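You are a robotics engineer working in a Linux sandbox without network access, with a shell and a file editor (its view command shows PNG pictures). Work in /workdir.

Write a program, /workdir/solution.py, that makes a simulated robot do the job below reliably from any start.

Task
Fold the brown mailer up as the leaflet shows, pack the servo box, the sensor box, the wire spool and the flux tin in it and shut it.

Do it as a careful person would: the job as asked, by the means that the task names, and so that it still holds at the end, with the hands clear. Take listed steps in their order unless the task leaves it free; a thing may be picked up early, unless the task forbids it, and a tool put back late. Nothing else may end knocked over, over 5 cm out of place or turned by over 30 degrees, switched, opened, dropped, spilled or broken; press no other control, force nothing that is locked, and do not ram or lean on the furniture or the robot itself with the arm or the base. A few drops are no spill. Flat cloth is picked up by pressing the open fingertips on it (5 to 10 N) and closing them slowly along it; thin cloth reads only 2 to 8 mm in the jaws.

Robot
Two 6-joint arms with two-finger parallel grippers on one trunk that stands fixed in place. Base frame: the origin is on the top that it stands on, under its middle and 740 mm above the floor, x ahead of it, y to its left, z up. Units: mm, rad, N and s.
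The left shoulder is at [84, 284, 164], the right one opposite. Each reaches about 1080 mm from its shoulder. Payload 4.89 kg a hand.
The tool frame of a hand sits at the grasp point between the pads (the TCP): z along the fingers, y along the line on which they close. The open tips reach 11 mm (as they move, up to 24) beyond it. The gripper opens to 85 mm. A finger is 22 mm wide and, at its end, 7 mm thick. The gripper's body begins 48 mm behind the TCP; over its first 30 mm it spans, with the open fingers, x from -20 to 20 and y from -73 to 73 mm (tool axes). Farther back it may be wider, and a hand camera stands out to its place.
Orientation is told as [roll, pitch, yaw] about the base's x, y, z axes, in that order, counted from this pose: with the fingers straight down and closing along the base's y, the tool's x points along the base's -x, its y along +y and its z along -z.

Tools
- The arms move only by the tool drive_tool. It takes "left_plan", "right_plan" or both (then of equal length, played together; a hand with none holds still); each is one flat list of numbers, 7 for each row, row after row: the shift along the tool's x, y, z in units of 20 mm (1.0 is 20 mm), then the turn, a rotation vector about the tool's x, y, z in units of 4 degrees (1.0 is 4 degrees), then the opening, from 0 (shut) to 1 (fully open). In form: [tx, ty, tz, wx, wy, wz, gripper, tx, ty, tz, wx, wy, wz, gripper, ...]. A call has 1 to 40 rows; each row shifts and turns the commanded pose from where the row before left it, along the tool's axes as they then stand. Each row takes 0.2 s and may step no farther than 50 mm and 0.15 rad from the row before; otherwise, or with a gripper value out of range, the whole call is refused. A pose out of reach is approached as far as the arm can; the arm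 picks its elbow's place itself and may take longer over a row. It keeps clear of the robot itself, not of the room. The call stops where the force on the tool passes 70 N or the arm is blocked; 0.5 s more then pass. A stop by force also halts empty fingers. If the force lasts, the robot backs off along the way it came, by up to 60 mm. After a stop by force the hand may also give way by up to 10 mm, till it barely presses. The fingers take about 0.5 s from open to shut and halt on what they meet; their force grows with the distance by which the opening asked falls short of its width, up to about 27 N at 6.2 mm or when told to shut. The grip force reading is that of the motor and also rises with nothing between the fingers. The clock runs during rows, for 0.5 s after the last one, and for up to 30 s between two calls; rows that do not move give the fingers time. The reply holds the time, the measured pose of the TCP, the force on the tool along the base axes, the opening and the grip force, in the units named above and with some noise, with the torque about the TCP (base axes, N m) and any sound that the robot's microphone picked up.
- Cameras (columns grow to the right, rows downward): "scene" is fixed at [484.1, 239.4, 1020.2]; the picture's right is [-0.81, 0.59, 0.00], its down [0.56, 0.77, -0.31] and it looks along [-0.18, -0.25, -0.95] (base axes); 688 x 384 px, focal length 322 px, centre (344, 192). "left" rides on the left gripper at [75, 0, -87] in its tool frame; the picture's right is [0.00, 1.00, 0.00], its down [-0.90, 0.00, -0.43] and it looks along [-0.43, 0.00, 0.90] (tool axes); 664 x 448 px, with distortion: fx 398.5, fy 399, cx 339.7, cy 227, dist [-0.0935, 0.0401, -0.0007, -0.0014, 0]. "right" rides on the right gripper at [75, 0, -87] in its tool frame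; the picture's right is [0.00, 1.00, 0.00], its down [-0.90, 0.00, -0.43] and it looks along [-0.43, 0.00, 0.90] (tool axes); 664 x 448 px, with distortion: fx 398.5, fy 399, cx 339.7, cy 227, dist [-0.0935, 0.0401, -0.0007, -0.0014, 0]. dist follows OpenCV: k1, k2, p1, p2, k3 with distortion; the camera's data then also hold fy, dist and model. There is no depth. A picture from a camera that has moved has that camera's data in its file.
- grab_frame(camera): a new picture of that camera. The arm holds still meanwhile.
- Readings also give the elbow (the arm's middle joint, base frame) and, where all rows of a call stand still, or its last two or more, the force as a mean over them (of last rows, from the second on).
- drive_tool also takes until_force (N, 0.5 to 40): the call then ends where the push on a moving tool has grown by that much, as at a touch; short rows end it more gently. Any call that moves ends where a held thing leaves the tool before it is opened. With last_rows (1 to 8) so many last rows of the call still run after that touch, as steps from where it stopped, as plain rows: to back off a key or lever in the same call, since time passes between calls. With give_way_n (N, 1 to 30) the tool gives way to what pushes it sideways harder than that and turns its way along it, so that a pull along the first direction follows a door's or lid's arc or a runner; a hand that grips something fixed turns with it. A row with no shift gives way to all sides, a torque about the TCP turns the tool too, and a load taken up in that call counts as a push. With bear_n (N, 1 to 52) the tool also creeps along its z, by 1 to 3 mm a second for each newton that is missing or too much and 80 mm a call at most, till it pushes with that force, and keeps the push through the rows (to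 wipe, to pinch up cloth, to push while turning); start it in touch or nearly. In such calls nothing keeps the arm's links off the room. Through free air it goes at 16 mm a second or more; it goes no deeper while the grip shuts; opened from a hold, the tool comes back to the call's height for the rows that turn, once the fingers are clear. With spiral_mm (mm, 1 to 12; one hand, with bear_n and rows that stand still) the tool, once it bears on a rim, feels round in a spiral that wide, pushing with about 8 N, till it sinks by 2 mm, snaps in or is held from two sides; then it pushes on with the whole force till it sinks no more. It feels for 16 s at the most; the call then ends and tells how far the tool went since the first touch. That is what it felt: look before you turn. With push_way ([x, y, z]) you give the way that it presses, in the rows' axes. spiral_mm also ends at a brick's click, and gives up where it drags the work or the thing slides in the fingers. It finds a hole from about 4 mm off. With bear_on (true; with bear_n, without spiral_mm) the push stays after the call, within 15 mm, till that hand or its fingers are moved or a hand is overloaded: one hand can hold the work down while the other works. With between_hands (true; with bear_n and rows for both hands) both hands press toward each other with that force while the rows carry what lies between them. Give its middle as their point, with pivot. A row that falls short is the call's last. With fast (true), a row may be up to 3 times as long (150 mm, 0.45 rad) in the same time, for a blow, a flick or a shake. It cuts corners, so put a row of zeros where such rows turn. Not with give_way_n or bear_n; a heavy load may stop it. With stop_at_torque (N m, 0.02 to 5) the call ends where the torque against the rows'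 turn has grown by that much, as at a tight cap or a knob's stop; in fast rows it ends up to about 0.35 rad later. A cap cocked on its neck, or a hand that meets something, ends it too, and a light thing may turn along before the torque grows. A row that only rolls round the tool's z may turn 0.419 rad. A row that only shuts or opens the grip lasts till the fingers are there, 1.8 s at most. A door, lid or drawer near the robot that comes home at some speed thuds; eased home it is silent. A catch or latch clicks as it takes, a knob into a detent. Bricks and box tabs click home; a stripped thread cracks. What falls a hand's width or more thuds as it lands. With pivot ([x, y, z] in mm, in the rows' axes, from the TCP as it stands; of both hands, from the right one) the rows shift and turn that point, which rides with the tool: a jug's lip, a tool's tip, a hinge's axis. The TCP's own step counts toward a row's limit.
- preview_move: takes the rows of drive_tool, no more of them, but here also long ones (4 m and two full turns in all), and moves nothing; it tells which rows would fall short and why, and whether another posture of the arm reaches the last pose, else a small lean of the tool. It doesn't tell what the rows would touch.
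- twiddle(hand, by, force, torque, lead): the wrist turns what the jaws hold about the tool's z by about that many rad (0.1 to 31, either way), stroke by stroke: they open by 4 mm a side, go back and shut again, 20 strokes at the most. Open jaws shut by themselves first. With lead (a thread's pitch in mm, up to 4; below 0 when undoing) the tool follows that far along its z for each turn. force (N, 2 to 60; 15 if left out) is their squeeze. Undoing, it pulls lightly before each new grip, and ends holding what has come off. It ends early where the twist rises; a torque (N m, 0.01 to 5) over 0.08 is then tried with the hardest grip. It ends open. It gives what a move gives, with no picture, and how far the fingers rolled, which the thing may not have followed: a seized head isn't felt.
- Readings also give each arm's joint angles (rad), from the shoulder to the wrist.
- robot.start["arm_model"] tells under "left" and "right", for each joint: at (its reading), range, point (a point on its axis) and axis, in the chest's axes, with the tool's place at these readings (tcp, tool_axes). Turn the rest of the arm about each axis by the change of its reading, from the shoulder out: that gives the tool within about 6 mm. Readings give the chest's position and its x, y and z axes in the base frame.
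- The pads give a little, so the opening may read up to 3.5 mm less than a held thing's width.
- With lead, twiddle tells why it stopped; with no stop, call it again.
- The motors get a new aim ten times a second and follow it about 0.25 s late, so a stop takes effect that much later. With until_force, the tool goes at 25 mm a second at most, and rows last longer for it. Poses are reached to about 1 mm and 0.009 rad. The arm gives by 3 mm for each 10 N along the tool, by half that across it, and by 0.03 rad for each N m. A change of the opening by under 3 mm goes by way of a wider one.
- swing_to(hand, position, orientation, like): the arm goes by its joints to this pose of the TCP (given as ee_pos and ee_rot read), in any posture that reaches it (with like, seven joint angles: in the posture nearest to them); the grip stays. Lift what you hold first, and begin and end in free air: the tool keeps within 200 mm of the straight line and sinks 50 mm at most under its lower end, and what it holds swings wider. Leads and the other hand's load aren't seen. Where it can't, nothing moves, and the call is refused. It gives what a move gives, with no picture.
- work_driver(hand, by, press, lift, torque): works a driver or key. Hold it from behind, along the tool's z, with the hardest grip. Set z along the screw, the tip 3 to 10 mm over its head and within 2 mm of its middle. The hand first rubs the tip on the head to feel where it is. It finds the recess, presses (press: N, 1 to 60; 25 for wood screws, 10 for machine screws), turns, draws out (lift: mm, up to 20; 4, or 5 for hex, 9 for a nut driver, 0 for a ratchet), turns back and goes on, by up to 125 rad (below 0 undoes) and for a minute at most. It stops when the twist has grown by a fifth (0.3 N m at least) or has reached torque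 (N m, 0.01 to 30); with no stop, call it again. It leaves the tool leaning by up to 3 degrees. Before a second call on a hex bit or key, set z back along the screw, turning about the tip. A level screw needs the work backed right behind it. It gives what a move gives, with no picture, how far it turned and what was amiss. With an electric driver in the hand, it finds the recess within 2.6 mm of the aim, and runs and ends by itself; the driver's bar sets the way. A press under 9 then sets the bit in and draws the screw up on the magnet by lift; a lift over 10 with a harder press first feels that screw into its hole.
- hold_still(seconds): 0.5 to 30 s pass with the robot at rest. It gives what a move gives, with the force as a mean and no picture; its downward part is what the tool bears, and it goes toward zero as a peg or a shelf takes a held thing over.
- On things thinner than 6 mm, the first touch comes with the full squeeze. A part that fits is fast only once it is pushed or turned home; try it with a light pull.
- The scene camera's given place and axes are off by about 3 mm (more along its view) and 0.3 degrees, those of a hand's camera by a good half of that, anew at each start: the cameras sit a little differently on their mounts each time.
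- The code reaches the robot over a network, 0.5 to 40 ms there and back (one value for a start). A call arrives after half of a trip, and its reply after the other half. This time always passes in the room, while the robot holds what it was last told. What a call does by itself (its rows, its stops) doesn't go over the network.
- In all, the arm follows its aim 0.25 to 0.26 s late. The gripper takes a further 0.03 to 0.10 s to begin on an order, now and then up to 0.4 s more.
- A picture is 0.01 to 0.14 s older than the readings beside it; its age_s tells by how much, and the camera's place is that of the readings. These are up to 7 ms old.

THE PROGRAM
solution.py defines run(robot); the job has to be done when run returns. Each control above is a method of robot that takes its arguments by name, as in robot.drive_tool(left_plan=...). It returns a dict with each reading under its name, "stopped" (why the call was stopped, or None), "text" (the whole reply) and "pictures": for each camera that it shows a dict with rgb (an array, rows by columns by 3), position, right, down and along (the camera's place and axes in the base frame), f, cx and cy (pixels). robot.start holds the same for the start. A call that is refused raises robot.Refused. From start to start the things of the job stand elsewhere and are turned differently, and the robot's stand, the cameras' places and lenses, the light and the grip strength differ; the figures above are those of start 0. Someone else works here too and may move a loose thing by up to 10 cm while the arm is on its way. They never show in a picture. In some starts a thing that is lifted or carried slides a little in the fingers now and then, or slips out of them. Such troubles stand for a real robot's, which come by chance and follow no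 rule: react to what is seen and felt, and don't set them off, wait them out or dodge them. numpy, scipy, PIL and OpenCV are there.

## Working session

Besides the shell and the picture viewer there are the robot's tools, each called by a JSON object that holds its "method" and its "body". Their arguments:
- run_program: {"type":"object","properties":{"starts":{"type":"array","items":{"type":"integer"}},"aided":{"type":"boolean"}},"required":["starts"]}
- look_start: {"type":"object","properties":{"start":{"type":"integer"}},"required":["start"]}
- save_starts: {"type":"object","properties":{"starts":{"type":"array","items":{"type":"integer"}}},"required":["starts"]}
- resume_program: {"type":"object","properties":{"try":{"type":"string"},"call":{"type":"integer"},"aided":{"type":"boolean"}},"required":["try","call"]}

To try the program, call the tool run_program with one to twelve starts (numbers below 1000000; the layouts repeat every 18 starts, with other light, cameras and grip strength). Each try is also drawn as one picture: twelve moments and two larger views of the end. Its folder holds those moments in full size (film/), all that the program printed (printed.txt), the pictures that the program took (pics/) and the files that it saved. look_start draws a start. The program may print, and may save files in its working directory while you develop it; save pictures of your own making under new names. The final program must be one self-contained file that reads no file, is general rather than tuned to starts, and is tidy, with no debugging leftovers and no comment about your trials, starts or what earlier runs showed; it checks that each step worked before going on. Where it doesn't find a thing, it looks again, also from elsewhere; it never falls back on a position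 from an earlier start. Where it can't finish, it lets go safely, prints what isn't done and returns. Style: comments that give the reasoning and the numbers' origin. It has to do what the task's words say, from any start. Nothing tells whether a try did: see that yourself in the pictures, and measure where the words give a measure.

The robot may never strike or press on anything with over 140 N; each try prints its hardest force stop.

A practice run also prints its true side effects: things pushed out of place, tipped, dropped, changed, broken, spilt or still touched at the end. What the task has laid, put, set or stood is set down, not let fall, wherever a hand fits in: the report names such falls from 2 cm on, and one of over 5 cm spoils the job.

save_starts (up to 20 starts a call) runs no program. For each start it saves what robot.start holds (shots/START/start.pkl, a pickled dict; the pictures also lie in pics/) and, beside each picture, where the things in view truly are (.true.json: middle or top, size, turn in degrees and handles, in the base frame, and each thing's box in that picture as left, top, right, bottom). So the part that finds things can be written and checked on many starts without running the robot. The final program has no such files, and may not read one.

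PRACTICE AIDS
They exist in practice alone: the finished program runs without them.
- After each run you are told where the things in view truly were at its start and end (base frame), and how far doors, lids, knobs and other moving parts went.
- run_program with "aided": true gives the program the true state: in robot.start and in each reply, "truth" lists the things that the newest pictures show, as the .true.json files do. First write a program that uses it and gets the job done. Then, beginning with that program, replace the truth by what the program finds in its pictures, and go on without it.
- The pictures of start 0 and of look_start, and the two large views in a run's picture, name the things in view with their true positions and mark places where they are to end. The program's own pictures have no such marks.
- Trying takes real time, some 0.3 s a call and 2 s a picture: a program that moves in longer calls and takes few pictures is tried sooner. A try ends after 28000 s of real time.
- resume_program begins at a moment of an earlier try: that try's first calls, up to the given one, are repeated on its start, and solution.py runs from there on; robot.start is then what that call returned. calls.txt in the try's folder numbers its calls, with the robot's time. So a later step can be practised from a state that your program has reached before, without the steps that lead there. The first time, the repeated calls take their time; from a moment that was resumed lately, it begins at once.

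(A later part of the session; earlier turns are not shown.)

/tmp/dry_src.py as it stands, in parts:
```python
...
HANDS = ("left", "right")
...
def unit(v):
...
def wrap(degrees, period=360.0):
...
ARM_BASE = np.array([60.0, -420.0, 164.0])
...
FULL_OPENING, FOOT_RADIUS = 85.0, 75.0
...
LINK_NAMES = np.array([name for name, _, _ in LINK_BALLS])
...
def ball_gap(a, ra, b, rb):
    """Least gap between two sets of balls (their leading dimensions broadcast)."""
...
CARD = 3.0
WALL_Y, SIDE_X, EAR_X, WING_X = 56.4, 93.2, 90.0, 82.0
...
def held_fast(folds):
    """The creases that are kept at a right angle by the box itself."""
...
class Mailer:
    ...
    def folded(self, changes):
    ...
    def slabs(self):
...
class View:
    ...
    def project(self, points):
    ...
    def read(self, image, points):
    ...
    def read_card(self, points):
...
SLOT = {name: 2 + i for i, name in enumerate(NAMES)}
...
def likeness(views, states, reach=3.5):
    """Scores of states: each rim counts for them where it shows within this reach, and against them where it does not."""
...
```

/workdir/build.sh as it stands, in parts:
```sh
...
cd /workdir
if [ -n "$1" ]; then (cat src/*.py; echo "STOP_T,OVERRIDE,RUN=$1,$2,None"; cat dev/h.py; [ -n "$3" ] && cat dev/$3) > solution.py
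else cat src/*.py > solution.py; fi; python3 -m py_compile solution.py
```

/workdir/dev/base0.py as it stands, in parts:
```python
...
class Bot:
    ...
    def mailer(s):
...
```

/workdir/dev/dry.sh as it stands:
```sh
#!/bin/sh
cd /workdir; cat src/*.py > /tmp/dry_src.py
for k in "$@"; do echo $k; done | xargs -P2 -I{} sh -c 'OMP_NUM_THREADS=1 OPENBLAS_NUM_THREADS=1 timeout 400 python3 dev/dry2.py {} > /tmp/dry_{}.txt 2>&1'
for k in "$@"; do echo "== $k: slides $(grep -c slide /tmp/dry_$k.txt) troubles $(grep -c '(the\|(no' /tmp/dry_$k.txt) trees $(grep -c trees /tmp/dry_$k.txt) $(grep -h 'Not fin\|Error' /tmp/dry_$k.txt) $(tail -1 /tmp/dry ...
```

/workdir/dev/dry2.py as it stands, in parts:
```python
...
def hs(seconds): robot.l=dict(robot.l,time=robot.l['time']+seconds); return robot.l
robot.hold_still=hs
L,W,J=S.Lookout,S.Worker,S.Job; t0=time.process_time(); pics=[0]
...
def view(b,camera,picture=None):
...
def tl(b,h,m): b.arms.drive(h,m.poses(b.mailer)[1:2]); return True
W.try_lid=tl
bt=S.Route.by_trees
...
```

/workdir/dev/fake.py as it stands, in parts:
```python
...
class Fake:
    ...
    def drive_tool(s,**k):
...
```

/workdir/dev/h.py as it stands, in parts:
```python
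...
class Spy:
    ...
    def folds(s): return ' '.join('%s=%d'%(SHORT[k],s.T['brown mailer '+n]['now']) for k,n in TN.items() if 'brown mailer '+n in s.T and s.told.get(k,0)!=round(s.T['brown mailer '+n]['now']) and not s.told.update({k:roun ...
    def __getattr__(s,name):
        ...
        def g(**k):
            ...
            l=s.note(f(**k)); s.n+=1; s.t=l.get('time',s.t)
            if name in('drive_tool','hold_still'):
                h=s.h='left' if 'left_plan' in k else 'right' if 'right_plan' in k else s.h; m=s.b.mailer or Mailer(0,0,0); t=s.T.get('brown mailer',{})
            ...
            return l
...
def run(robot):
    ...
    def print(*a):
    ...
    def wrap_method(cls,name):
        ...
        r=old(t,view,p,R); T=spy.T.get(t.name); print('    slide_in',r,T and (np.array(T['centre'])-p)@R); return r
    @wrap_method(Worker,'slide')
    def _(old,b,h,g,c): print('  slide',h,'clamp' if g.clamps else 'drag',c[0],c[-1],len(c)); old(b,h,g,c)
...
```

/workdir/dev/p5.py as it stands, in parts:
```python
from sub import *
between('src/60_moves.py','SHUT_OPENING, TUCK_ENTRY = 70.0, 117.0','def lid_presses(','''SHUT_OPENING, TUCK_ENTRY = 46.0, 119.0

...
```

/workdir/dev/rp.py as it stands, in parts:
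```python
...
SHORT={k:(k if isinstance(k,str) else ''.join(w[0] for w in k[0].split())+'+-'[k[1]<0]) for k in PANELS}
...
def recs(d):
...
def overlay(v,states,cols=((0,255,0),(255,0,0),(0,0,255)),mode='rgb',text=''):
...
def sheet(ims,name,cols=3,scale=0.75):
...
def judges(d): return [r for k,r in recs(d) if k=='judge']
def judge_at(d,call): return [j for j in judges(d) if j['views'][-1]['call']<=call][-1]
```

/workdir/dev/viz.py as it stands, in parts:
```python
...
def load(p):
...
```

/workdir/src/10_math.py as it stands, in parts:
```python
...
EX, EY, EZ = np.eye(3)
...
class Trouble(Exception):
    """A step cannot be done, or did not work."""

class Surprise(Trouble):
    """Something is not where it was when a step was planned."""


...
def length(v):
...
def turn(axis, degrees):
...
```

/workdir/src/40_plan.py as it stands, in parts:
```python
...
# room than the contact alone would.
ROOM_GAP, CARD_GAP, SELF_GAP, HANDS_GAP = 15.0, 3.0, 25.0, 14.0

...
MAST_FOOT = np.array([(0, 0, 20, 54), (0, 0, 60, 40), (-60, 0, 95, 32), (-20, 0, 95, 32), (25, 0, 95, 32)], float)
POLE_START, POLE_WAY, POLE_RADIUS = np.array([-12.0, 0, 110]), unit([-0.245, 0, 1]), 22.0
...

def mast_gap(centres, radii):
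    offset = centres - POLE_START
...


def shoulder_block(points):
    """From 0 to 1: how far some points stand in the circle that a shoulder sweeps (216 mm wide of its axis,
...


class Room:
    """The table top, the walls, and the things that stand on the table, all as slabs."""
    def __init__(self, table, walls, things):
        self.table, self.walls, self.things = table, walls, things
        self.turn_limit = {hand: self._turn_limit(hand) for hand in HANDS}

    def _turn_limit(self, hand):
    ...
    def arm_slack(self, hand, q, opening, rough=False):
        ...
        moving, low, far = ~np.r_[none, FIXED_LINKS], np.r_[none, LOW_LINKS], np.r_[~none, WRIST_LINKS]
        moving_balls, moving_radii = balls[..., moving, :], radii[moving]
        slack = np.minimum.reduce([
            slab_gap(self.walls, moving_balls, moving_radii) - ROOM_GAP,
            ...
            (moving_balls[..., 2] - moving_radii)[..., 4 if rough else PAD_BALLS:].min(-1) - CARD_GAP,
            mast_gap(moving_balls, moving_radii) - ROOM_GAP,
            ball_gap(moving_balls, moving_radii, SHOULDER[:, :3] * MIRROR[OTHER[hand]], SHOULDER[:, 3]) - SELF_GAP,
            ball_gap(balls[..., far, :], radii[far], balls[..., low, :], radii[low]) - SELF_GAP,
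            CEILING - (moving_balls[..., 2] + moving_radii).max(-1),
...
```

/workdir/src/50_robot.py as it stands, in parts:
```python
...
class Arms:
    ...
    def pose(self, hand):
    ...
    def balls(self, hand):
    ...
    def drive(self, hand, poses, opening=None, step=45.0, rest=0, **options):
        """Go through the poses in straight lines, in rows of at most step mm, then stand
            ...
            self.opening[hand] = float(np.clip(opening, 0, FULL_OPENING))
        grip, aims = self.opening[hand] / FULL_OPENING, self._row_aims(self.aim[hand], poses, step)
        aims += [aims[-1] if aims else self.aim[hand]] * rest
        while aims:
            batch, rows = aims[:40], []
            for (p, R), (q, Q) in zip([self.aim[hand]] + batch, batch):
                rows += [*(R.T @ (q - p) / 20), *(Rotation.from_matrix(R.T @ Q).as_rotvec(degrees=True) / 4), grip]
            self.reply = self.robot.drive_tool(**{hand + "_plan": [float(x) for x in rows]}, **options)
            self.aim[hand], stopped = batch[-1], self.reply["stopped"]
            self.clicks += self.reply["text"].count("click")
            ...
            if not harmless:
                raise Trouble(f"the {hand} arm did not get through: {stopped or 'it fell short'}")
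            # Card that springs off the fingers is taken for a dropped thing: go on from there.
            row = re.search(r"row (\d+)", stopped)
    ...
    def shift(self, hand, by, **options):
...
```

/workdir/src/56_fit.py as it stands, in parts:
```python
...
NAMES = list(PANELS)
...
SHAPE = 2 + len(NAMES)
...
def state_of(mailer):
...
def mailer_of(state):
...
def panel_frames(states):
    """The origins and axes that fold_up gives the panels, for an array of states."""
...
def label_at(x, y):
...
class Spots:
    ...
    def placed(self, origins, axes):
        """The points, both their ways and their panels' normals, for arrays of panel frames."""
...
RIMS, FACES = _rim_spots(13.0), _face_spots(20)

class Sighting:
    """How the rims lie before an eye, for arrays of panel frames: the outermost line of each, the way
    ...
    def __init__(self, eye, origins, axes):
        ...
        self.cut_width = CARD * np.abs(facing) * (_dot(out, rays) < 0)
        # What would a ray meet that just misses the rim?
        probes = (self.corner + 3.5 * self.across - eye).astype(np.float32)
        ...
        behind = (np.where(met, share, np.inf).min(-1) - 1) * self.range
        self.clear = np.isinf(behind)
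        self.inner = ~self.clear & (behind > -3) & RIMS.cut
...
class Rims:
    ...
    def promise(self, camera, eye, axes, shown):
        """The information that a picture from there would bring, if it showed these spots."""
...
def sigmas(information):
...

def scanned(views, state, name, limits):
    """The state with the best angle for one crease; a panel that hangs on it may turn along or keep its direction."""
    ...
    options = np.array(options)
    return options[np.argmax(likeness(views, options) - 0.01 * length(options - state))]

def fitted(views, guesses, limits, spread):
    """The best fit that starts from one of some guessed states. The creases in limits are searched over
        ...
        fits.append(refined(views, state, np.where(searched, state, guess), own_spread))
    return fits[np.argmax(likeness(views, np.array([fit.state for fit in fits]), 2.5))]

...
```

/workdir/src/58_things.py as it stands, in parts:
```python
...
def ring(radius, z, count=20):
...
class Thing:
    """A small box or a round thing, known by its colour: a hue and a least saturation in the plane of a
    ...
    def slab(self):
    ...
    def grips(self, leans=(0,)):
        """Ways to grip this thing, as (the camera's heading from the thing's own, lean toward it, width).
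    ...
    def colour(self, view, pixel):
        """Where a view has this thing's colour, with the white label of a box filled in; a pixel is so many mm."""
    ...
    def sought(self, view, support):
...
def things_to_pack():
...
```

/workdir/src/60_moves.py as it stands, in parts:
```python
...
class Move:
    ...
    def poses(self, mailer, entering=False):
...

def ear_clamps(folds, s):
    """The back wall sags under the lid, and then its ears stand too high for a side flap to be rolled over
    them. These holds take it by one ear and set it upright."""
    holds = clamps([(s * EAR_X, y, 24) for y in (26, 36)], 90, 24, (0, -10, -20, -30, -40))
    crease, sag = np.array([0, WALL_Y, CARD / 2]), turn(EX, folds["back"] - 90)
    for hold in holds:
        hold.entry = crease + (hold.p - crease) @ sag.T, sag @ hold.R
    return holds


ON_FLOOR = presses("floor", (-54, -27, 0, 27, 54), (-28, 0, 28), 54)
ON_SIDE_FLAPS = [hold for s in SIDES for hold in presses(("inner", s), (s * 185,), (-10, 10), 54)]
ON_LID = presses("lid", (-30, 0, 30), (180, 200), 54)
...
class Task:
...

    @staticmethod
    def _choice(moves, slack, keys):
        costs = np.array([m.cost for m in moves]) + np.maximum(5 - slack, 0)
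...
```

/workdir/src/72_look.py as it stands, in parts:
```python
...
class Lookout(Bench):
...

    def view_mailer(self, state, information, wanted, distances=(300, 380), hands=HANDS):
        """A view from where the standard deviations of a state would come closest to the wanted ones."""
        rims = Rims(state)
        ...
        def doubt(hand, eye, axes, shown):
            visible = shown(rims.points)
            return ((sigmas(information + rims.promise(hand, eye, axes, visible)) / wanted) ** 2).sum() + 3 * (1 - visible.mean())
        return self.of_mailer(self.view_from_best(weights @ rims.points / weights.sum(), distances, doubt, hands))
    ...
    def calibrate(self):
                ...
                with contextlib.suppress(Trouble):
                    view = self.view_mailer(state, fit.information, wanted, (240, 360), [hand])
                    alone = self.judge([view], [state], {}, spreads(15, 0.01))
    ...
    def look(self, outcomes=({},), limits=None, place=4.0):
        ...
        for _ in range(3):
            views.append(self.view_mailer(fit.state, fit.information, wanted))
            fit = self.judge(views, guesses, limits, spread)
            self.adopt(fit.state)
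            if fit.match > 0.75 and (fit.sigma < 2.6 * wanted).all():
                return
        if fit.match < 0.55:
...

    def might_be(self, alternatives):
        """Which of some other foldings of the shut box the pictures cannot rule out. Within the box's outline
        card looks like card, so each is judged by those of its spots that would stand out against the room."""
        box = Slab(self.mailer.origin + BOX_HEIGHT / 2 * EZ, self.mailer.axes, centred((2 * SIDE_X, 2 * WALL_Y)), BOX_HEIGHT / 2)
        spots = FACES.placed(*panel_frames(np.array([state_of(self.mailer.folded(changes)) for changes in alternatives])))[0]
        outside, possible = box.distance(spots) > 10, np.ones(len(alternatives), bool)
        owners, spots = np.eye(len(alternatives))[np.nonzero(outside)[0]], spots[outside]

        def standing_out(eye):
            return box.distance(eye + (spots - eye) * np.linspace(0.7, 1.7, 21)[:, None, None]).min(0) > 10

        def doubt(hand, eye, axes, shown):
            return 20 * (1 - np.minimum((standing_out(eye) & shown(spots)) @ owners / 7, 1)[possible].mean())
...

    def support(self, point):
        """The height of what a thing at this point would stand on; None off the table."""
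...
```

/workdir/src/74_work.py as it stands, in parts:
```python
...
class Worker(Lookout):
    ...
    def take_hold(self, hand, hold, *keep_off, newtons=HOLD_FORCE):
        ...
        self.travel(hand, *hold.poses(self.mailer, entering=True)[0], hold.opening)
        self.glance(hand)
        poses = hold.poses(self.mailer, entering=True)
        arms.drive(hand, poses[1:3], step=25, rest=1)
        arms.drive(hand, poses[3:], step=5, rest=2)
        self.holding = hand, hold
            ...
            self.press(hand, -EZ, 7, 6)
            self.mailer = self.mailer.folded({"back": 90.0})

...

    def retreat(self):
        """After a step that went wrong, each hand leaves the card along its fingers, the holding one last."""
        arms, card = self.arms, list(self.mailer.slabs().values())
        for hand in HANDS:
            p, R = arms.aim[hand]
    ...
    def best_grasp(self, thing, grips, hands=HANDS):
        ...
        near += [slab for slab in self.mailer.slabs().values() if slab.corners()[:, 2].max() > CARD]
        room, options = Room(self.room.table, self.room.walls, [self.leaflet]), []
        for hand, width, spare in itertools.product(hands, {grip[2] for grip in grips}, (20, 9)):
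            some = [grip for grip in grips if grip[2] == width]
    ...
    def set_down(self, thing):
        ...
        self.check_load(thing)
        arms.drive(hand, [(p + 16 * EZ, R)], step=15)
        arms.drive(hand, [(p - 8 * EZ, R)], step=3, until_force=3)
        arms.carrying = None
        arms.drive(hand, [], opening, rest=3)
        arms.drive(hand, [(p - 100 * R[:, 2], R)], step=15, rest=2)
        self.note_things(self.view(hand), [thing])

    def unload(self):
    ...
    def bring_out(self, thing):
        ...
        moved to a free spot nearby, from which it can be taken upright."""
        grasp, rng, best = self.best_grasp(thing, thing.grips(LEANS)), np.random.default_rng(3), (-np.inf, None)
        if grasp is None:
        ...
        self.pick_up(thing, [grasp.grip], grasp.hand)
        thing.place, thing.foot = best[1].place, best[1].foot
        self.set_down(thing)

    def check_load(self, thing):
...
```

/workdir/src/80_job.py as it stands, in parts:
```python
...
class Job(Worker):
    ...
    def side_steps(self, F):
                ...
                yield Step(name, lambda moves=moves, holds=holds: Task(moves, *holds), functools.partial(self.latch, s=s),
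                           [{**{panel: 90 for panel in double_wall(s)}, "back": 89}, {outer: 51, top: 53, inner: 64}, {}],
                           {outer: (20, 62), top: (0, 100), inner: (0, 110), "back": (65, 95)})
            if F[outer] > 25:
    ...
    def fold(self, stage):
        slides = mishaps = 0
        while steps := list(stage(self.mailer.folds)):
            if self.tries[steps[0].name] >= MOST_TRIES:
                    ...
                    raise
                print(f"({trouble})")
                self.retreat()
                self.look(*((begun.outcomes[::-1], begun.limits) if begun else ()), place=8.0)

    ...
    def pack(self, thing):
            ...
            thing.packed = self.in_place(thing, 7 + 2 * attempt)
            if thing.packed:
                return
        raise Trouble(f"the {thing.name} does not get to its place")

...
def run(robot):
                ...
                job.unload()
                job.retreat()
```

```bash
cd /workdir; cat > /tmp/e.py <<'E'
from dev.sub import *
# ear clamps
between('src/60_moves.py','def ear_clamps(','ON_FLOOR =','''def ear_clamps(folds, s):
    """The back wall sags under the lid, and then its ears stand too high for a side flap to be rolled over them.
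    These holds take it by one ear and set it just short of upright: past that, the flap would jam on it."""
    holds, crease = clamps([(s * EAR_X, y, 24) for y in (26, 36)], 90, 24, (0, -10, -20, -30, -40)), np.array([0, WALL_Y, CARD / 2])
    sags = turn(EX, folds["back"] - 90), turn(EX, BACK_HELD - 90)
    for hold in holds:
        hold.entry, (hold.p, hold.R) = [(crease + (hold.p - crease) @ sag.T, sag @ hold.R) for sag in sags]
    return holds


BACK_HELD = 88.3
''')
sub('src/74_work.py','self.mailer.folded({"back": 90.0})','self.mailer.folded({"back": BACK_HELD})')
# robot's own distances
sub('src/10_math.py','''class Surprise(Trouble):''','''class Cramped(Trouble):
    """The robot will not bring an arm so close to its own parts."""


class Surprise(Trouble):''')
sub('src/40_plan.py','15.0, 3.0, 25.0, 14.0','15.0, 3.0, 28.0, 14.0')
between('src/40_plan.py','def mast_gap(','def shoulder_block','''# The robot counts the pole as deeper toward the back than it looks, and these links as thicker.
POLE_DEPTH, LINK_MARGINS = 7.0, 12.0 * (LINK_NAMES == "wrist1")


def mast_gap(centres, radii):
    offset = centres - POLE_START
    offset = offset - np.maximum(offset @ POLE_WAY, 0)[..., None] * POLE_WAY
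    pole = length(offset - offset[..., :1].clip(-POLE_DEPTH, 0) * EX) - POLE_RADIUS - radii
    return np.minimum(pole.min(-1), ball_gap(centres, radii, MAST_FOOT[:, :3], MAST_FOOT[:, 3]))


''')
sub('src/40_plan.py','''

# The robot counts the pole''','''
# The robot counts the pole''') if False else None
sub('src/40_plan.py','''        self.table, self.walls, self.things = table, walls, things
''','''        self.table, self.walls, self.things = table, walls, things
        self.caution = 0.0  # a further gap to the robot's own parts, for when the usual one was too small
''')
sub('src/40_plan.py','''mast_gap(moving_balls, moving_radii) - ROOM_GAP,''','''mast_gap(moving_balls, moving_radii + np.r_[none, LINK_MARGINS][moving]) - ROOM_GAP - self.caution,''')
sub('src/40_plan.py','''SHOULDER[:, 3]) - SELF_GAP,''','''SHOULDER[:, 3]) - self_gap,''')
sub('src/40_plan.py','''radii[low]) - SELF_GAP,''','''radii[low]) - self_gap,''')
sub('src/40_plan.py','''        moving_balls, moving_radii = balls[..., moving, :], radii[moving]
''','''        moving_balls, moving_radii, self_gap = balls[..., moving, :], radii[moving], SELF_GAP + self.caution
''')
sub('src/50_robot.py','''        grip, aims = self.opening[hand] / FULL_OPENING, self._row_aims(self.aim[hand], poses, step)
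''','''        aims = self._row_aims(self.aim[hand], poses, step)
''')
sub('src/50_robot.py','''            batch, rows = aims[:40], []
            for (p, R), (q, Q) in zip([self.aim[hand]] + batch, batch):
                rows += [*(R.T @ (q - p) / 20), *(Rotation.from_matrix(R.T @ Q).as_rotvec(degrees=True) / 4), grip]
            self.reply = self.robot.drive_tool(**{hand + "_plan": [float(x) for x in rows]}, **options)
''','''            batch = aims[:40]
            self.reply = self.robot.drive_tool(**self._plan(hand, batch), **options)
''')
sub('src/50_robot.py','''                raise Trouble(f"the {hand} arm did not get through: {stopped or 'it fell short'}")
''','''                raise Trouble(f"the {hand} arm was stopped: {stopped}") if stopped else Cramped(f"the {hand} arm fell short")
''')
sub('src/50_robot.py','''    @staticmethod
    def _row_aims(''','''    def _plan(self, hand, aims):
        rows, grip = [], self.opening[hand] / FULL_OPENING
        for (p, R), (q, Q) in zip([self.aim[hand]] + aims, aims):
            rows += [*(R.T @ (q - p) / 20), *(Rotation.from_matrix(R.T @ Q).as_rotvec(degrees=True) / 4), grip]
        return {hand + "_plan": [float(x) for x in rows]}

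    def vet(self, hand, poses):
        """Ask the robot beforehand, so that no move is broken off halfway."""
        if "fall short" in self.robot.preview_move(**self._plan(hand, poses))["text"]:
            raise Cramped(f"the {hand} arm would fall short")

    @staticmethod
    def _row_aims(''')
sub('src/74_work.py','''        poses = hold.poses(self.mailer, entering=True)
        arms.drive(hand, poses[1:3], step=25, rest=1)
''','''        poses, (p, R) = hold.poses(self.mailer, entering=True), hold.poses(self.mailer)[3]
        arms.vet(hand, poses[1:] + [(p - (0 if hold.clamps else 0.3 * newtons) * EZ, R)])
        arms.drive(hand, poses[1:3], step=25, rest=1)
''')
sub('src/74_work.py','''        self.glance(hand)
        return hand, move
''','''        self.glance(hand)
        self.arms.vet(hand, move.poses(self.mailer)[1:])
        return hand, move
''')
sub('src/74_work.py','''        room, options = Room(self.room.table, self.room.walls, [self.leaflet]), []
''','''        room, options = copy.copy(self.room), []
        room.things = [self.leaflet]
''')
sub('src/74_work.py','''    def retreat(self):
        """After a step that went wrong, each hand leaves the card along its fingers, the holding one last."""
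        arms, card = self.arms, list(self.mailer.slabs().values())
''','''    def retreat(self, trouble):
        """After a step that went wrong, each hand leaves the card along its fingers, the holding one last."""
        print(f"({trouble})")
        arms, card = self.arms, list(self.mailer.slabs().values())
        self.room.caution = self.room.caution + 5 if isinstance(trouble, Cramped) else 0.0
''')
sub('src/80_job.py','''                    mishaps = 0
            except''','''                    mishaps = self.room.caution = 0
            except''')
sub('src/80_job.py','''                print(f"({trouble})")
                self.retreat()
                self.look(*''','''                self.retreat(trouble)
                self.look(*''')
sub('src/80_job.py','''                print(f"({trouble})")
                self.retreat()
                self.put_back''','''                self.retreat(trouble)
                self.put_back''')
sub('src/80_job.py','job.retreat()','job.retreat(trouble)')
sub('src/80_job.py','''            if thing.packed:
                return''','''            if thing.packed:
                self.room.caution = 0.0
                return''')
# bring out
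sub('src/74_work.py','''        arms.drive(hand, [(p + 16 * EZ, R)], step=15)
        arms.drive(hand, [(p - 8 * EZ, R)], step=3, until_force=3)
''','''        arms.drive(hand, [(p + 28 * EZ, R)], step=15)
        arms.drive(hand, [(p - 8 * EZ, R)], step=3, until_force=3)
        if arms.pose(hand)[0][2] > p[2] + 12:
            arms.shift(hand, 60 * EZ, step=15)
            raise Surprise(f"something is in the way of the {thing.name}")
''')
sub('src/74_work.py','''        grasp, rng, best = self.best_grasp(thing, thing.grips(LEANS))''','''        self.note_things(self.view_points(thing.slab().origin + ring(120, 0, 8), (380, 460)), [other for other in self.things if not other.packed])
        for other in self.things:
            if other.place is None:
                self.search(other)
        grasp, rng, best = self.best_grasp(thing, thing.grips(LEANS))''')
sub('src/74_work.py','''        thing.place, thing.foot = best[1].place, best[1].foot
        self.set_down(thing)
''','''        self.set_down(best[1])
        thing.place, thing.foot = best[1].place, best[1].foot
        self.note_things(self.view(grasp.hand), [thing])
''')
sub('src/74_work.py','''        arms.drive(hand, [(p - 100 * R[:, 2], R)], step=15, rest=2)
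        self.note_things(self.view(hand), [thing])
''','''        arms.drive(hand, [(p - 100 * R[:, 2], R)], step=15, rest=2)
''')
sub('dev/dry2.py','robot.hold_still=hs','robot.hold_still=hs; robot.preview_move=lambda **k:dict(text="")')
sub('dev/dry2.py','W.try_lid=tl','W.try_lid=tl; L.might_be=lambda b,a:np.zeros(len(a),bool)')
sub('dev/h.py','''    @wrap_method(Worker,'slide')''','''    @wrap_method(Lookout,'might_be')
    def _(old,b,a): n=spy.n; r=old(b,a); print('    might_be',r,'calls',spy.n-n); return r
    @wrap_method(Worker,'slide')''')
sub('dev/h.py','''            if name in('drive_tool','hold_still'):''','''            if name=='preview_move' and 'fall short' in l['text']: print('    PREVIEW',l['text'][:400].replace('\\n',' '))
            if name in('drive_tool','hold_still'):''')
E
PYTHONPATH=. python3 /tmp/e.py; sed -n 1,30p src/40_plan.py; python3 - <<'E'
import pickle
D=pickle.load(open('/workdir/runs/046_start37/probe.pkl','rb'))
print([d['text'] for d in D if 'fall' in d['text']][0]); print([d['text'] for d in D if 'fall' not in d['text']][0])
E
```

```text
# ---------------------------------------------------------------------------- keeping clear
# Gaps to be kept (mm). The robot stops an arm short of its own parts, so these need more
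# room than the contact alone would.
ROOM_GAP, CARD_GAP, SELF_GAP, HANDS_GAP = 15.0, 3.0, 28.0, 14.0

CEILING = 930.0  # the arms stay below the scene camera where it hangs over the table

# The camera mast between the arms: a foot and a bracket (balls), and a pole that leans backward.
MAST_FOOT = np.array([(0, 0, 20, 54), (0, 0, 60, 40), (-60, 0, 95, 32), (-20, 0, 95, 32), (25, 0, 95, 32)], float)
POLE_START, POLE_WAY, POLE_RADIUS = np.array([-12.0, 0, 110]), unit([-0.245, 0, 1]), 22.0
# The part of an arm that cannot make way for the other one.
SHOULDER = np.array([(*ARM_BASE[:2], 40, FOOT_RADIUS), (*ARM_BASE, 95)])


# The robot counts the pole as deeper toward the back than it looks, and these links as thicker.
POLE_DEPTH, LINK_MARGINS = 7.0, 12.0 * (LINK_NAMES == "wrist1")


def mast_gap(centres, radii):
    offset = centres - POLE_START
    offset = offset - np.maximum(offset @ POLE_WAY, 0)[..., None] * POLE_WAY
    pole = length(offset - offset[..., :1].clip(-POLE_DEPTH, 0) * EX) - POLE_RADIUS - radii
    return np.minimum(pole.min(-1), ball_gap(centres, radii, MAST_FOOT[:, :3], MAST_FOOT[:, 3]))


def shoulder_block(points):
    """From 0 to 1: how far some points stand in the circle that a shoulder sweeps (216 mm wide of its axis,
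    100 mm above the table). An arm cannot turn past them."""
    high = points[points[:, 2] > 85]
left hand would fall short: row 18, 19, 20, 21, 22, 23, 24, 25, 26, 27, 28, 29, 30, 31, 32, 33, 34, 35, 36, 37, 38, 39, 40 (row 18: the arm would meet the robot's body; short by 4.0 mm and 0.017 rad; no clear posture reaches the last pose from here; it does with the tool turned by [0.052, -0.244, -0.087] rad about the base axes)
every row is in reach
```

```bash
cd /workdir; python3 - <<'E'
from dev.sub import *
sub('src/40_plan.py','''SHOULDER = np.array([(*ARM_BASE[:2], 40, FOOT_RADIUS), (*ARM_BASE, 95)])


# The robot''','''SHOULDER = np.array([(*ARM_BASE[:2], 40, FOOT_RADIUS), (*ARM_BASE, 95)])
# The robot''')
E
(dev/dry.sh 1 8 10 14 15 31 > /tmp/dry_all.txt 2>&1 &) ; awk -F'[][ ]' '$2>=296 && $2<=372' runs/045_start26/log.txt | grep -v prepared | cut -c1-150 | head -40; cat > /tmp/a.py <<'E'
exec(open('/workdir/dev/rp.py').read())
ims=[]; d='045_start26'
J=[j for j in judges(d) if 305<j['views'][-1]['call']<372]
for j in J[:6]:
    v=view(d,j['views'][-1]); ims.append(overlay(v,[j['truth'],j['state']],text='%s %d'%(d,j['views'][-1]['call'])))
sheet(ims,'/tmp/a.png',3,0.8)
E
python3 /tmp/a.py
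```

```text
[296 t673]       judge [296] right match 0.89 stray 0.00 sig [0.9 1.2 0.4] [4.1, 2.3] 0.2s
[296 t673]     look err [-1.  -0.2  0.4] front=90(+1) fe-=89(+3) 
[296 t673]   slide left clamp [-268.4    3.1  116.4] [-240.4   59.1  176.4] 6
[304 t686]     glance m1.00 s0.00 moved [ 0.1  2.  -0.4] err [-1.5 -2.3  0. ]  
[309 t695]     glance m0.96 s0.01 moved [-0.8 -0.   0.1] err [-0.9 -0.2  0.1]  
[309 t695] fold the right back ear
[316 t721]       judge [316] right match 0.94 stray 0.00 sig [1.1 1.1 0.3] [4.4, 1.3] 0.2s
[316 t721]     look err [-0.5  0.1 -0. ] back=72(+0) be+=88(-87) BAD
[318 t724]     glance m0.94 s0.00 moved [-0.3 -0.2  0.1] err [-0.2  0.3  0.1] be+=88(-87) BAD
[318 t724] fold the right back ear
[325 t750]       judge [325] right match 0.96 stray 0.00 sig [1.1 1.1 0.3] [4.1, 1.3] 0.2s
[325 t750]     look err [-0.6  0.3 -0. ] back=71(+1) be+=88(-86) BAD
[327 t753]     glance m0.97 s0.00 moved [-0.4 -0.2  0.1] err [-0.2  0.5  0.1] be+=88(-86) BAD
[327 t753] fold the right back ear
[334 t779]       judge [334] right match 0.96 stray 0.00 sig [1.1 1.1 0.3] [4.7, 1.2] 0.2s
[334 t779]     look err [-0.6  0.5 -0. ] back=71(+1) be+=90(-88) BAD
[339 t790]     glance m1.00 s0.00 moved [ 0.6  1.7 -0.4] err [-1.1 -1.2 -0.5] be+=90(-88) BAD
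[344 t798]     glance m0.97 s0.00 moved [-0.8 -0.8  0.3] err [-0.4 -0.3 -0.1] be+=90(-88) BAD
[344 t798] fold the right back ear
[351 t823]       judge [351] right match 0.95 stray 0.00 sig [1.1 1.1 0.3] [4.1, 1.2] 0.2s
[351 t823]     look err [-0.3 -0.2 -0.3] back=71(+1) be+=90(-87) BAD
[356 t834]     glance m1.00 s0.00 moved [ 0.1  1.9 -0.4] err [-0.2 -2.1 -0.7] be+=90(-87) BAD
[361 t842]     glance m1.00 s0.00 moved [-0.4 -1.   0.1] err [ 0.  -0.1  0.3] be+=90(-87) BAD
[361 t842] fold the right back ear
[368 t867]       judge [368] right match 0.97 stray 0.00 sig [1.1 1.1 0.3] [4.0, 1.2] 0.3s
[368 t867]     look err [-0.1 -0.3  0.4] back=71(+1) be+=91(-88) BAD
[368 t867] Not finished: 5 tries to fold the right back ear failed.
[368 t867] Not packed: servo box, sensor box, wire spool, flux tin
[368 t867] The mailer is not known to be shut.
[371 t871] END cpu 59 real 2360 7689 2
```

View /tmp/a.png

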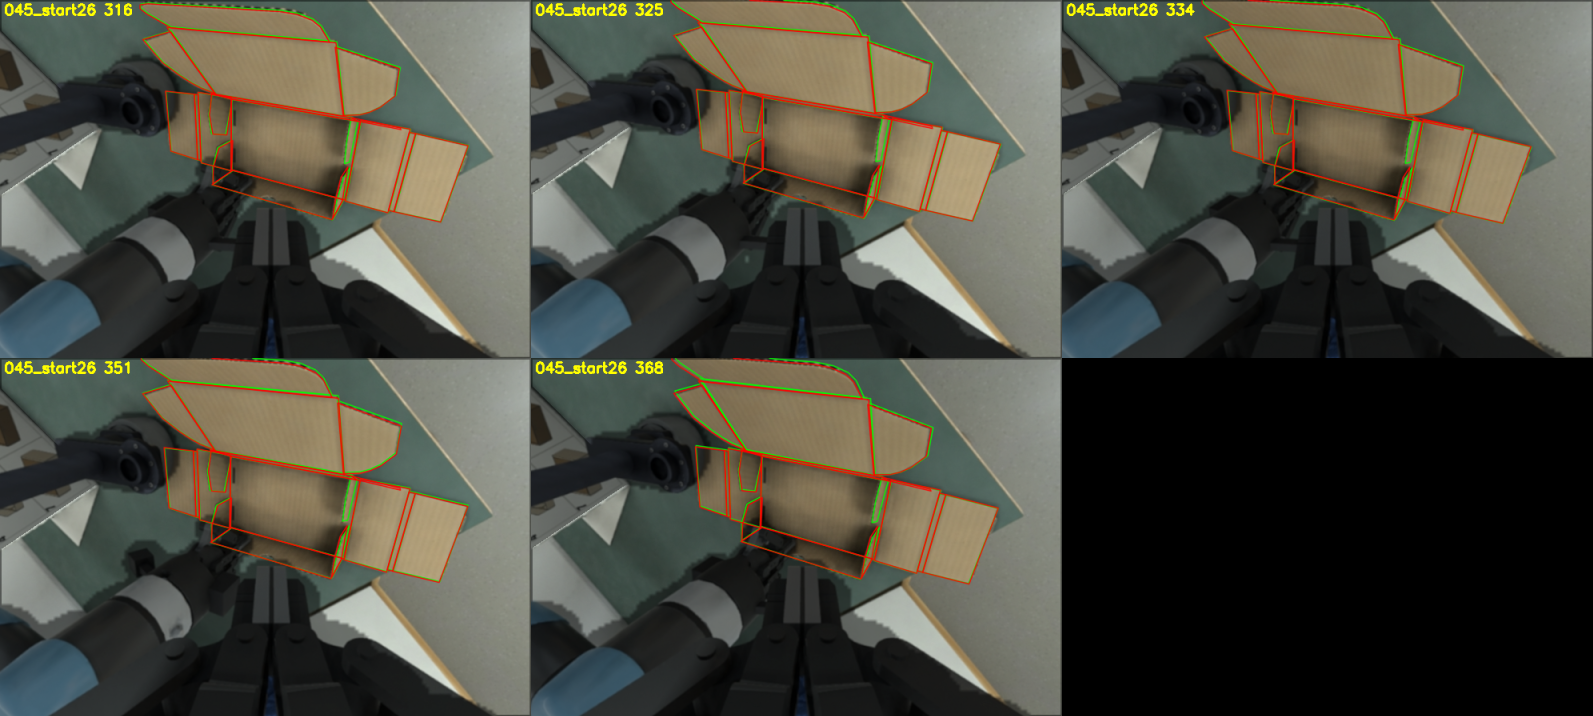

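```bash
cd /workdir; ls runs/*/recs.pkl | cut -d/ -f2 | tr '\n' ' '; cat > /tmp/b2.py <<'E'
exec(open('/workdir/dev/rp.py').read())
d='045_start26'; j=judge_at(d,316); V=[view(d,r) for r in j['views']]
s=np.tile(j['state'],(14,1)); s[:,SLOT['back ear',1]]=np.arange(-10,125,10); print(likeness(V,s).round(1))
E
python3 /tmp/b2.py; cat /tmp/dry_all.txt
```

```text
042_start0 042_start1 042_start10 042_start11 042_start16 042_start2 042_start7 042_start9 043_start0 043_start11 043_start12 043_start2 043_start31 043_start5 043_start7 044_start0 044_start1 044_start11 045_start20 045_start21 045_start23 045_start26 045_start28 045_start29 045_start32 045_start33 045_start36 045_start37 046_start26 046_start37 [37.1 41.2 38.  38.3 37.2 36.8 36.6 36.6 37.3 37.6 39.6 38.8 38.3 37.8]
```

```bash
cd /workdir; cat /tmp/dry_all.txt; cat > /tmp/e.py <<'E'
from dev.sub import *
between('src/56_fit.py','''        # What would a ray meet that just misses''','''        self.clear = np.isinf(behind)''','''        behind = (card_met(eye, self.corner + 3.5 * self.across, origins, axes) - 1) * self.range  # for a ray that just misses the rim
''')
sub('src/56_fit.py','''class Sighting:''','''def card_met(eye, points, origins, axes):
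    """At what multiple of their distance the rays through some points first meet card (or infinity), for arrays of panel frames."""
    seen_from = np.einsum("bpi,bpij->jbp", eye - origins, axes).astype(np.float32)[:, :, None]
    ways = (points - eye).astype(np.float32) @ np.transpose(axes, (3, 0, 2, 1)).astype(np.float32)
    with np.errstate(divide="ignore", invalid="ignore"):
        share = np.nan_to_num(-seen_from[2] / ways[2]).clip(-9, 9)
    met = (label_at(*(seen_from[:2] + share * ways[:2])) == np.arange(len(NAMES))) & (share > 0)
    return np.where(met, share, np.inf).min(-1)


class Contest:
    """Within the mailer's outline card looks like card. So the rivals of a state are told from
    it by those spots of their own that have moved and would stand out against the room."""

    def __init__(self, state, rivals):
        origins, axes = panel_frames(np.array([state, *rivals]))
        spots = FACES.placed(origins, axes)[0]
        moved = length(spots[1:] - spots[0]) > 15
        self.frames, self.spots, self.owners = (origins[:1], axes[:1]), spots[1:][moved], np.eye(len(rivals))[np.nonzero(moved)[0]]
        self.inset = self.spots + 8 * unit(spots[0].mean(0) - self.spots)

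    def standing_out(self, eye):
        return np.isinf(card_met(eye, self.inset[None], *self.frames)[0])

    def doubts(self, eye, shown):
        """From 0 to 1 for each rival: how little a picture from there would tell about it."""
        return np.exp(-((self.standing_out(eye) & shown(self.spots)) @ self.owners) / 3)

    def refuted(self, view):
        brown, _, free = view.read_card(self.spots)
        seen = free * self.standing_out(view.eye)
        return seen * (1 - brown) @ self.owners > np.maximum(0.6 * seen @ self.owners, 1.8)


class Sighting:''')
sub('src/56_fit.py','''    return options[np.argmax(likeness(views, options) - 0.01 * length(options - state))]''','''    return options[np.argmax(likeness(views, options) - PRIOR * oddity(options, state))]''')
sub('src/56_fit.py','''    return fits[np.argmax(likeness(views, np.array([fit.state for fit in fits]), 2.5))]''','''    states = np.array([fit.state for fit in fits])
    return fits[np.argmax(likeness(views, states, 2.5) - PRIOR * oddity(states, guesses[0]))]''')
sub('src/56_fit.py','''def scanned(''','''PRIOR = 2.5  # a panel that is seen edge-on can gain about this much likeness by chance


def oddity(states, expected):
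    """From 0 to 1: how far the folds of some states are from the expected ones."""
    return np.minimum(np.abs(states - expected)[..., 3:SHAPE].max(-1) / 40, 1)


def scanned(''')
between('src/72_look.py','    def might_be(','    def support(','''    def might_be(self, alternatives):
        """Which of some other foldings of the shut box the pictures cannot rule out."""
        box = self.mailer.folded({"lid": 90.0, "tuck": 90.0})
        contest, possible = Contest(state_of(box), [state_of(box.folded(changes)) for changes in alternatives]), np.ones(len(alternatives), bool)
        for _ in range(3):
            view = self.view_from_best(box.origin + 75 * EZ, (300, 380), lambda hand, eye, axes, shown: 25 * contest.doubts(eye, shown)[possible].mean())
            possible &= ~contest.refuted(self.of_mailer(view))
            if not possible.any():
                break
        return possible

''')
sub('src/72_look.py','''    def view_mailer(self, state, information, wanted, distances=(300, 380), hands=HANDS):
        """A view from where the standard deviations of a state would come closest to the wanted ones."""''','''    def view_mailer(self, state, information, wanted, contest=None, distances=(300, 380), hands=HANDS):
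        """A view from where the standard deviations of a state would come closest to the wanted ones, and a contest be settled."""''')
sub('src/72_look.py','''            return ((sigmas(information + rims.promise(hand, eye, axes, visible)) / wanted) ** 2).sum() + 3 * (1 - visible.mean())''',
'''            return (((sigmas(information + rims.promise(hand, eye, axes, visible)) / wanted) ** 2).sum() + 3 * (1 - visible.mean())
                    + (4 * contest.doubts(eye, shown).sum() if contest else 0))''')
sub('src/72_look.py','wanted, (240, 360), [hand])','wanted, None, (240, 360), [hand])')
sub('src/72_look.py','''            views.append(self.view_mailer(fit.state, fit.information, wanted))
            fit = self.judge(views, guesses, limits, spread)
            self.adopt(fit.state)
            if fit.match > 0.75 and (fit.sigma < 2.6 * wanted).all():
                return''','''            expected, *rivals = [np.r_[fit.state[:3], state[3:]] for state in guesses + [fit.state]]
            views.append(self.view_mailer(fit.state, fit.information, wanted, Contest(expected, rivals)))
            fit = self.judge(views, guesses, limits, spread)
            self.adopt(fit.state)
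            if fit.match > 0.75 and (fit.sigma < 2.6 * wanted).all() and (len(views) > 1 or oddity(fit.state, expected) < 0.5):
                return''')
E
PYTHONPATH=. python3 /tmp/e.py; cat > /tmp/ev.py <<'E'
exec(open('/workdir/dev/rp.py').read())
res=collections.defaultdict(list)
for d in sys.argv[1:]:
    for j in judges(d):
        if not j['limits'] or j['truth'] is None or 'lid' in list(j['limits'])[:1]: continue
        V=[view(d,r) for r in j['views']]; fast=held_fast(mailer_of(j['truth']).folds); sl=[SLOT[n] for n in j['limits'] if n not in fast]
        if not sl: sl=[SLOT[list(j['limits'])[0]]]
        errs=[]
        for PRIOR in (0.4,2.5,5):
            f=fitted(V,j['guesses'],j['limits'],j['spread']); e=(f.state-j['truth'])[sl]; errs.append(e[np.abs(e).argmax()]); res[PRIOR].append(abs(errs[-1]))
        if max(map(abs,errs))>10: print(d,j['views'][-1]['call'],len(V),SHORT[list(j['limits'])[0]],j['truth'][sl].round(),np.round(errs),flush=True)
for k,v in res.items(): print(k,len(v),(np.array(v)>10).sum(),(np.array(v)>20).sum(),np.median(v))
E
python3 /tmp/ev.py 045_start2{0,1,3,6,8} > /tmp/ev1.txt & python3 /tmp/ev.py 045_start{29,32,33,36,37} > /tmp/ev2.txt; wait; cat /tmp/ev1.txt /tmp/ev2.txt;  cat /tmp/dry_all.txt
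```

```text
045_start21 168 2 be- [90. 70.] [11. 11.  6.]
045_start26 232 1 back [43.  1. 30.] [14. 14. 14.]
045_start26 316 1 be+ [88. 72.] [-87.  -1.  -1.]
045_start26 325 1 be+ [88. 71.] [-86.  -1.  -1.]
045_start26 334 1 be+ [90. 71.] [-88.  -1.  -1.]
045_start26 351 1 be+ [90. 71.] [-88.  -2.  -2.]
045_start28 127 1 back [44.  1. 27.] [12. 12. 12.]
0.4 79 7 4 1.8714722909489296
2.5 79 3 0 1.4981410948541338
5 79 2 0 1.4738692074478337
045_start29 447 1 w+ [94.] [10.  0.  0.]
045_start29 595 1 tuck [89.] [-31. -31. -31.]
045_start29 597 2 tuck [89.] [-31. -31. -31.]
045_start29 600 3 tuck [89.] [-31. -31. -31.]
045_start32 142 1 back [44.  1. 30.] [12. 12. 12.]
045_start33 144 1 back [43.  1. 28.] [15. 15. 15.]
045_start33 165 1 back [ 80. -25.  22.  -7.  -7.] [-30. -30. -30.]
045_start33 216 1 be- [88. 73.] [-89.   1.   1.]
045_start37 157 1 back [44.  1. 29.] [11. 11. 11.]
045_start37 332 1 o+ [50. 41. 66. 80.] [ 9. 11. 11.]
045_start37 379 1 o+ [44. 40. 68. 79.] [ 26. -12. -11.]
045_start37 381 2 o+ [44. 40. 68. 79.] [ 9. 11. 16.]
045_start37 426 1 o+ [41. 40. 70. 80.] [-30. -11. -10.]
045_start37 428 2 o+ [41. 40. 70. 79.] [21.  5. 11.]
045_start37 473 1 o+ [52. 40. 71. 80.] [-30. -26. -26.]
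045_start37 515 1 o+ [51. 41. 72. 80.] [-41. -32. -32.]
0.4 90 14 10 1.514567342539447
2.5 90 13 6 1.277136935315415
5 90 14 6 1.3799062243246958
```

```bash
cd /workdir; cat /tmp/dry_all.txt; python3 - <<'E'
from dev.sub import *
sub('src/80_job.py','{outer: 51, top: 53, inner: 64}, {}],','{outer: 50, top: 42, inner: 67}, {}],')
sub('src/80_job.py','top: (0, 100), inner: (0, 110)','top: (32, 70), inner: (52, 90)')
E
grep "things" runs/045_start32/log.txt | cut -c1-170 | head -24;  cat > /tmp/a.py <<'E'
exec(open('/workdir/dev/rp.py').read())
ims=[]; d='045_start32'; t=things_to_pack()[0]
for r in [r for k,r in recs(d) if k=='view' and r['call'] in (353,355,387)]:
    v=view(d,r,False); T=[x for x in r['truth'] if x['name']==t.name]
    ims.append(overlay(v,[],text=str(r['call']))); ims.append(np.dstack([(255*t.colour(v,0.8)).astype(np.uint8)]*3))
    if T:
        t.place=np.r_[T[0]['centre'][:2],T[0]['yaw']]; t.foot=T[0]['centre'][2]-9
        pts=placed(t.place[None],t.marks[t.signs>0])[0][0]+t.foot*EZ; a,b=v.read(v.ratios[...,0],pts),v.read(v.ratios[...,1],pts)
        print(r['call'],t.place,t.foot,np.percentile(np.degrees(np.arctan2(b,a)),[10,50,90]),np.percentile(np.hypot(a,b),[10,50,90])*100,t.sought(v,lambda p:t.foot))
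sheet(ims[::2]+ims[1::2],'/tmp/a.png',3,0.7)
E
python3 /tmp/a.py
```

```text
[21 t62]     things 0 scene
[21 t62]     things 0 right wire [-2.2  5.4  0.   0. ]
[21 t62]     things 0 left
[21 t62]     things 2 right wire [0.6 4.7 0.  0. ] flux [-2.5  0.9  0.  -0.5]
[21 t62]     things 4 left
[21 t62]     things 6 left
[21 t62]     things 7 scene
[353 t849]     things 353 right serv MISSED sens [ 0.1  0.5  0.5 -0.5] wire [-0.3  1.3  0.   0. ] flux [ 0.5 -0.5  0.  -0.5]
[355 t856]     things 355 right serv MISSED sens MISSED wire MISSED flux MISSED
[356 t856]     things 356 scene serv [ 18.9 -14.4 -15.2   0. ]
[358 t862]     things 358 right serv [ 0.4 -0.7  0.7  0. ] sens [-0.2 -0.7 -0.4 -0.5] wire MISSED flux [ 0.2 -1.   0.  -0.5]
[372 t900]     things 372 right serv [-0.6 -0.4 -0.5  0. ]
[387 t921]     things 387 right serv MISSED in box at [  1.2 -17.   12. ] -0
[389 t924]     things 389 right serv MISSED in box at [  1.2 -17.   12. ] -0 sens MISSED wire MISSED flux MISSED
[391 t926]     things 391 right serv MISSED in box at [  1.2 -17.   12. ] -0 sens [ 0.5 -1.7 -0.7 -0.5] wire [ 0.9 -0.3  0.   0. ] flux [ 0.2 -1.2  0.  -0.5]
[393 t932]     things 393 right serv [-0.9 -0.3  0.5  0. ] in box at [  1.2 -17.   12. ] -0 sens MISSED wire MISSED flux MISSED
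[397 t940]     things 397 right sens [ 0.7 -0.7  0.5 -0.5] wire [ 0.9 -0.8  0.   0. ] flux [-0.2 -0.5  0.  -0.5]
[401 t945]     things 401 right sens [ 0.6 -0.5  0.5 -0.5] wire [ 1.  -0.5  0.   0. ] flux [-0.3 -0.8  0.  -0.5]
[405 t969]     things 405 right sens [ 0.3 -0.7  0.5 -0.5] wire [ 0.7 -0.6  0.   0. ] flux [-0.2 -0.9  0.  -0.5]
[409 t974]     things 409 right sens [ 0.2 -0.4  0.5 -0.5] wire [ 0.4 -0.5  0.   0. ] flux [-0.6 -0.7  0.  -0.5]
[413 t979]     things 413 right sens [ 0.3 -0.1  0.5 -0.5] wire [ 1.  -0.5  0.   0. ] flux [-0.6 -0.8  0.  -0.5]
[417 t1002]     things 417 right sens [-0.  -0.1 -0.7 -0.5] wire [ 0.4 -0.4  0.   0. ] flux [-0.8 -0.8  0.  -0.5]
[421 t1007]     things 421 right sens [ 0.3 -0.3 -0.7 -0.5] wire [ 0.3 -0.2  0.   0. ] flux [-0.6 -0.6  0.  -0.5]
[425 t1012]     things 425 right sens [ 0.3 -0.9  0.5 -0.5] wire [ 0.4 -0.8  0.   0. ] flux [-0.4 -1.   0.  -0.5]
353 [ 420. -596.   77.] 8.0 [52.8 64.5 88.7] [13.  44.9 71.3] (np.float64(0.22340548038482666), array([ 424.9, -594.6,   37.2]), 8.0)
355 [ 420. -596.   77.] 8.0 [0. 0. 0.] [0. 0. 0.] (np.float64(0.18387786216206026), array([-136.4,   40.9,  139.5]), 8.0)
387 [ 270. -198.  148.] 3.0 [66.6 72.3 87.9] [ 2.5 22.3 36.3] (np.float64(0.4122800429662069), array([ 270.4, -198.8,  147.3]), 3.0)
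```

View /tmp/a.png

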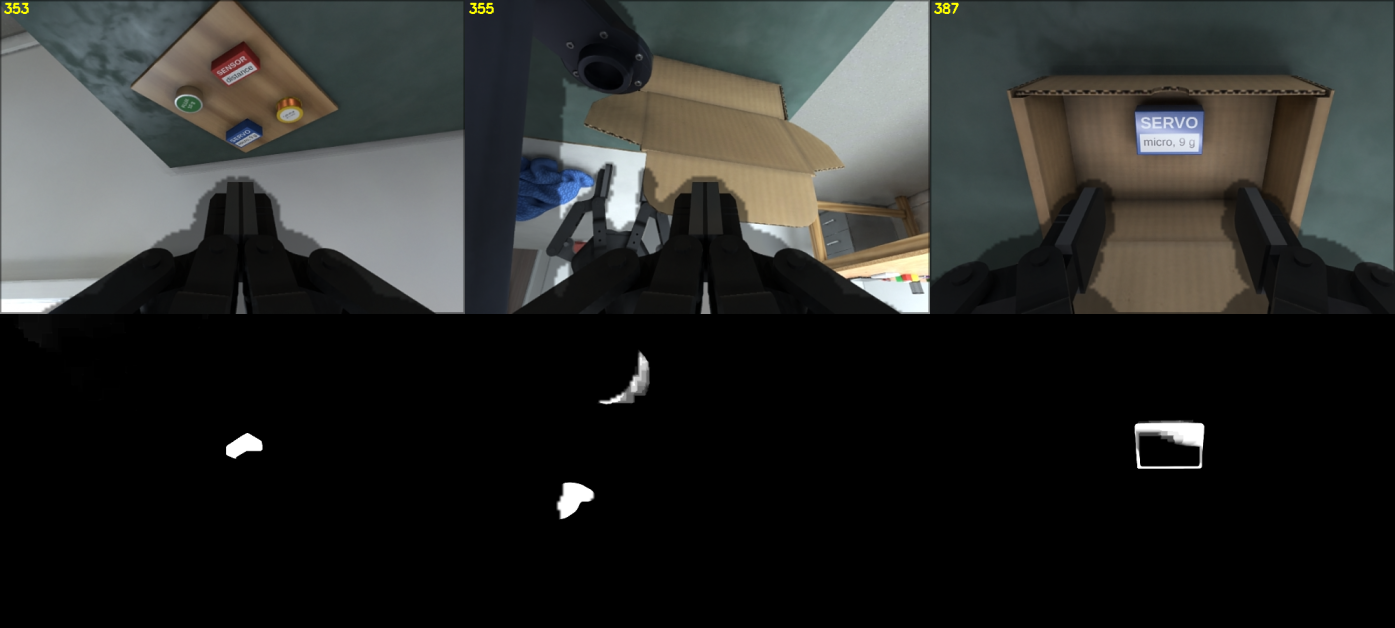

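```bash
cd /workdir; cat > /tmp/ev3.py <<'E'
exec(open('/workdir/dev/rp.py').read())
old=Thing.colour
def new(self,view,pixel):
    image=old(self,view,pixel)
    if not self.round:
        for contour in cv2.findContours((image > 0.5).astype(np.uint8), cv2.RETR_EXTERNAL, cv2.CHAIN_APPROX_SIMPLE)[0]:
            cv2.fillConvexPoly(image, cv2.convexHull(contour), 1)
    return image
res=collections.defaultdict(list)
for d in sys.argv[1:]:
    calls={int(m[1]) for m in re.finditer(r'things (\d+) [lr]',open('/workdir/runs/%s/log.txt'%d).read())}-{0}
    for r in [r for k,r in recs(d) if k=='view' and r['call'] in calls]:
        v=view(d,r,False)
        for t in things_to_pack()[:2]:
            T=[x for x in r['truth'] if x['name']==t.name]
            if not T: continue
            c=np.array(T[0]['centre']); px=v.project(c)
            if not (20<px[0]<644 and 20<px[1]<428) or v.read(v.free,c[None])[0]<0.9 or c[2]>20: continue
            for nm,f in (('old',old),('new',new)):
                Thing.colour=f; s,p,_=t.sought(v,lambda p:round(c[2]-t.height/2))
                res[t.name,nm].append((s,99 if p is None else length(p[:2]-c[:2]),99 if p is None else abs(wrap(p[2]-T[0]['yaw'],180))))
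for k,v in sorted(res.items()):
    v=np.array(v); g=v[:,0]>SEEN; print(k,len(v),g.sum(),'score',np.percentile(v[:,0],[10,50])*100,'err',np.percentile(v[g,1],[50,90,100]),np.percentile(v[g,2],[50,90,100]))
E
python3 /tmp/ev3.py 045_start2{0,1,3,8,9} 045_start3{2,6}; cat /tmp/dry_all.txt
```

```text
('sensor box', 'new') 62 58 score [45.3 49.4] err [1.5 2.9 4.4] [0.5 1.5 2.7]
('sensor box', 'old') 62 57 score [47.3 53.8] err [0.9 1.9 3.8] [0.4 0.9 1.5]
('servo box', 'new') 71 54 score [31.7 51. ] err [1.5 3.2 7.7] [0.4 1.1 2.2]
('servo box', 'old') 71 51 score [22.8 50. ] err [1.4 3.1 5.8] [0.2 1.  2.2]
```

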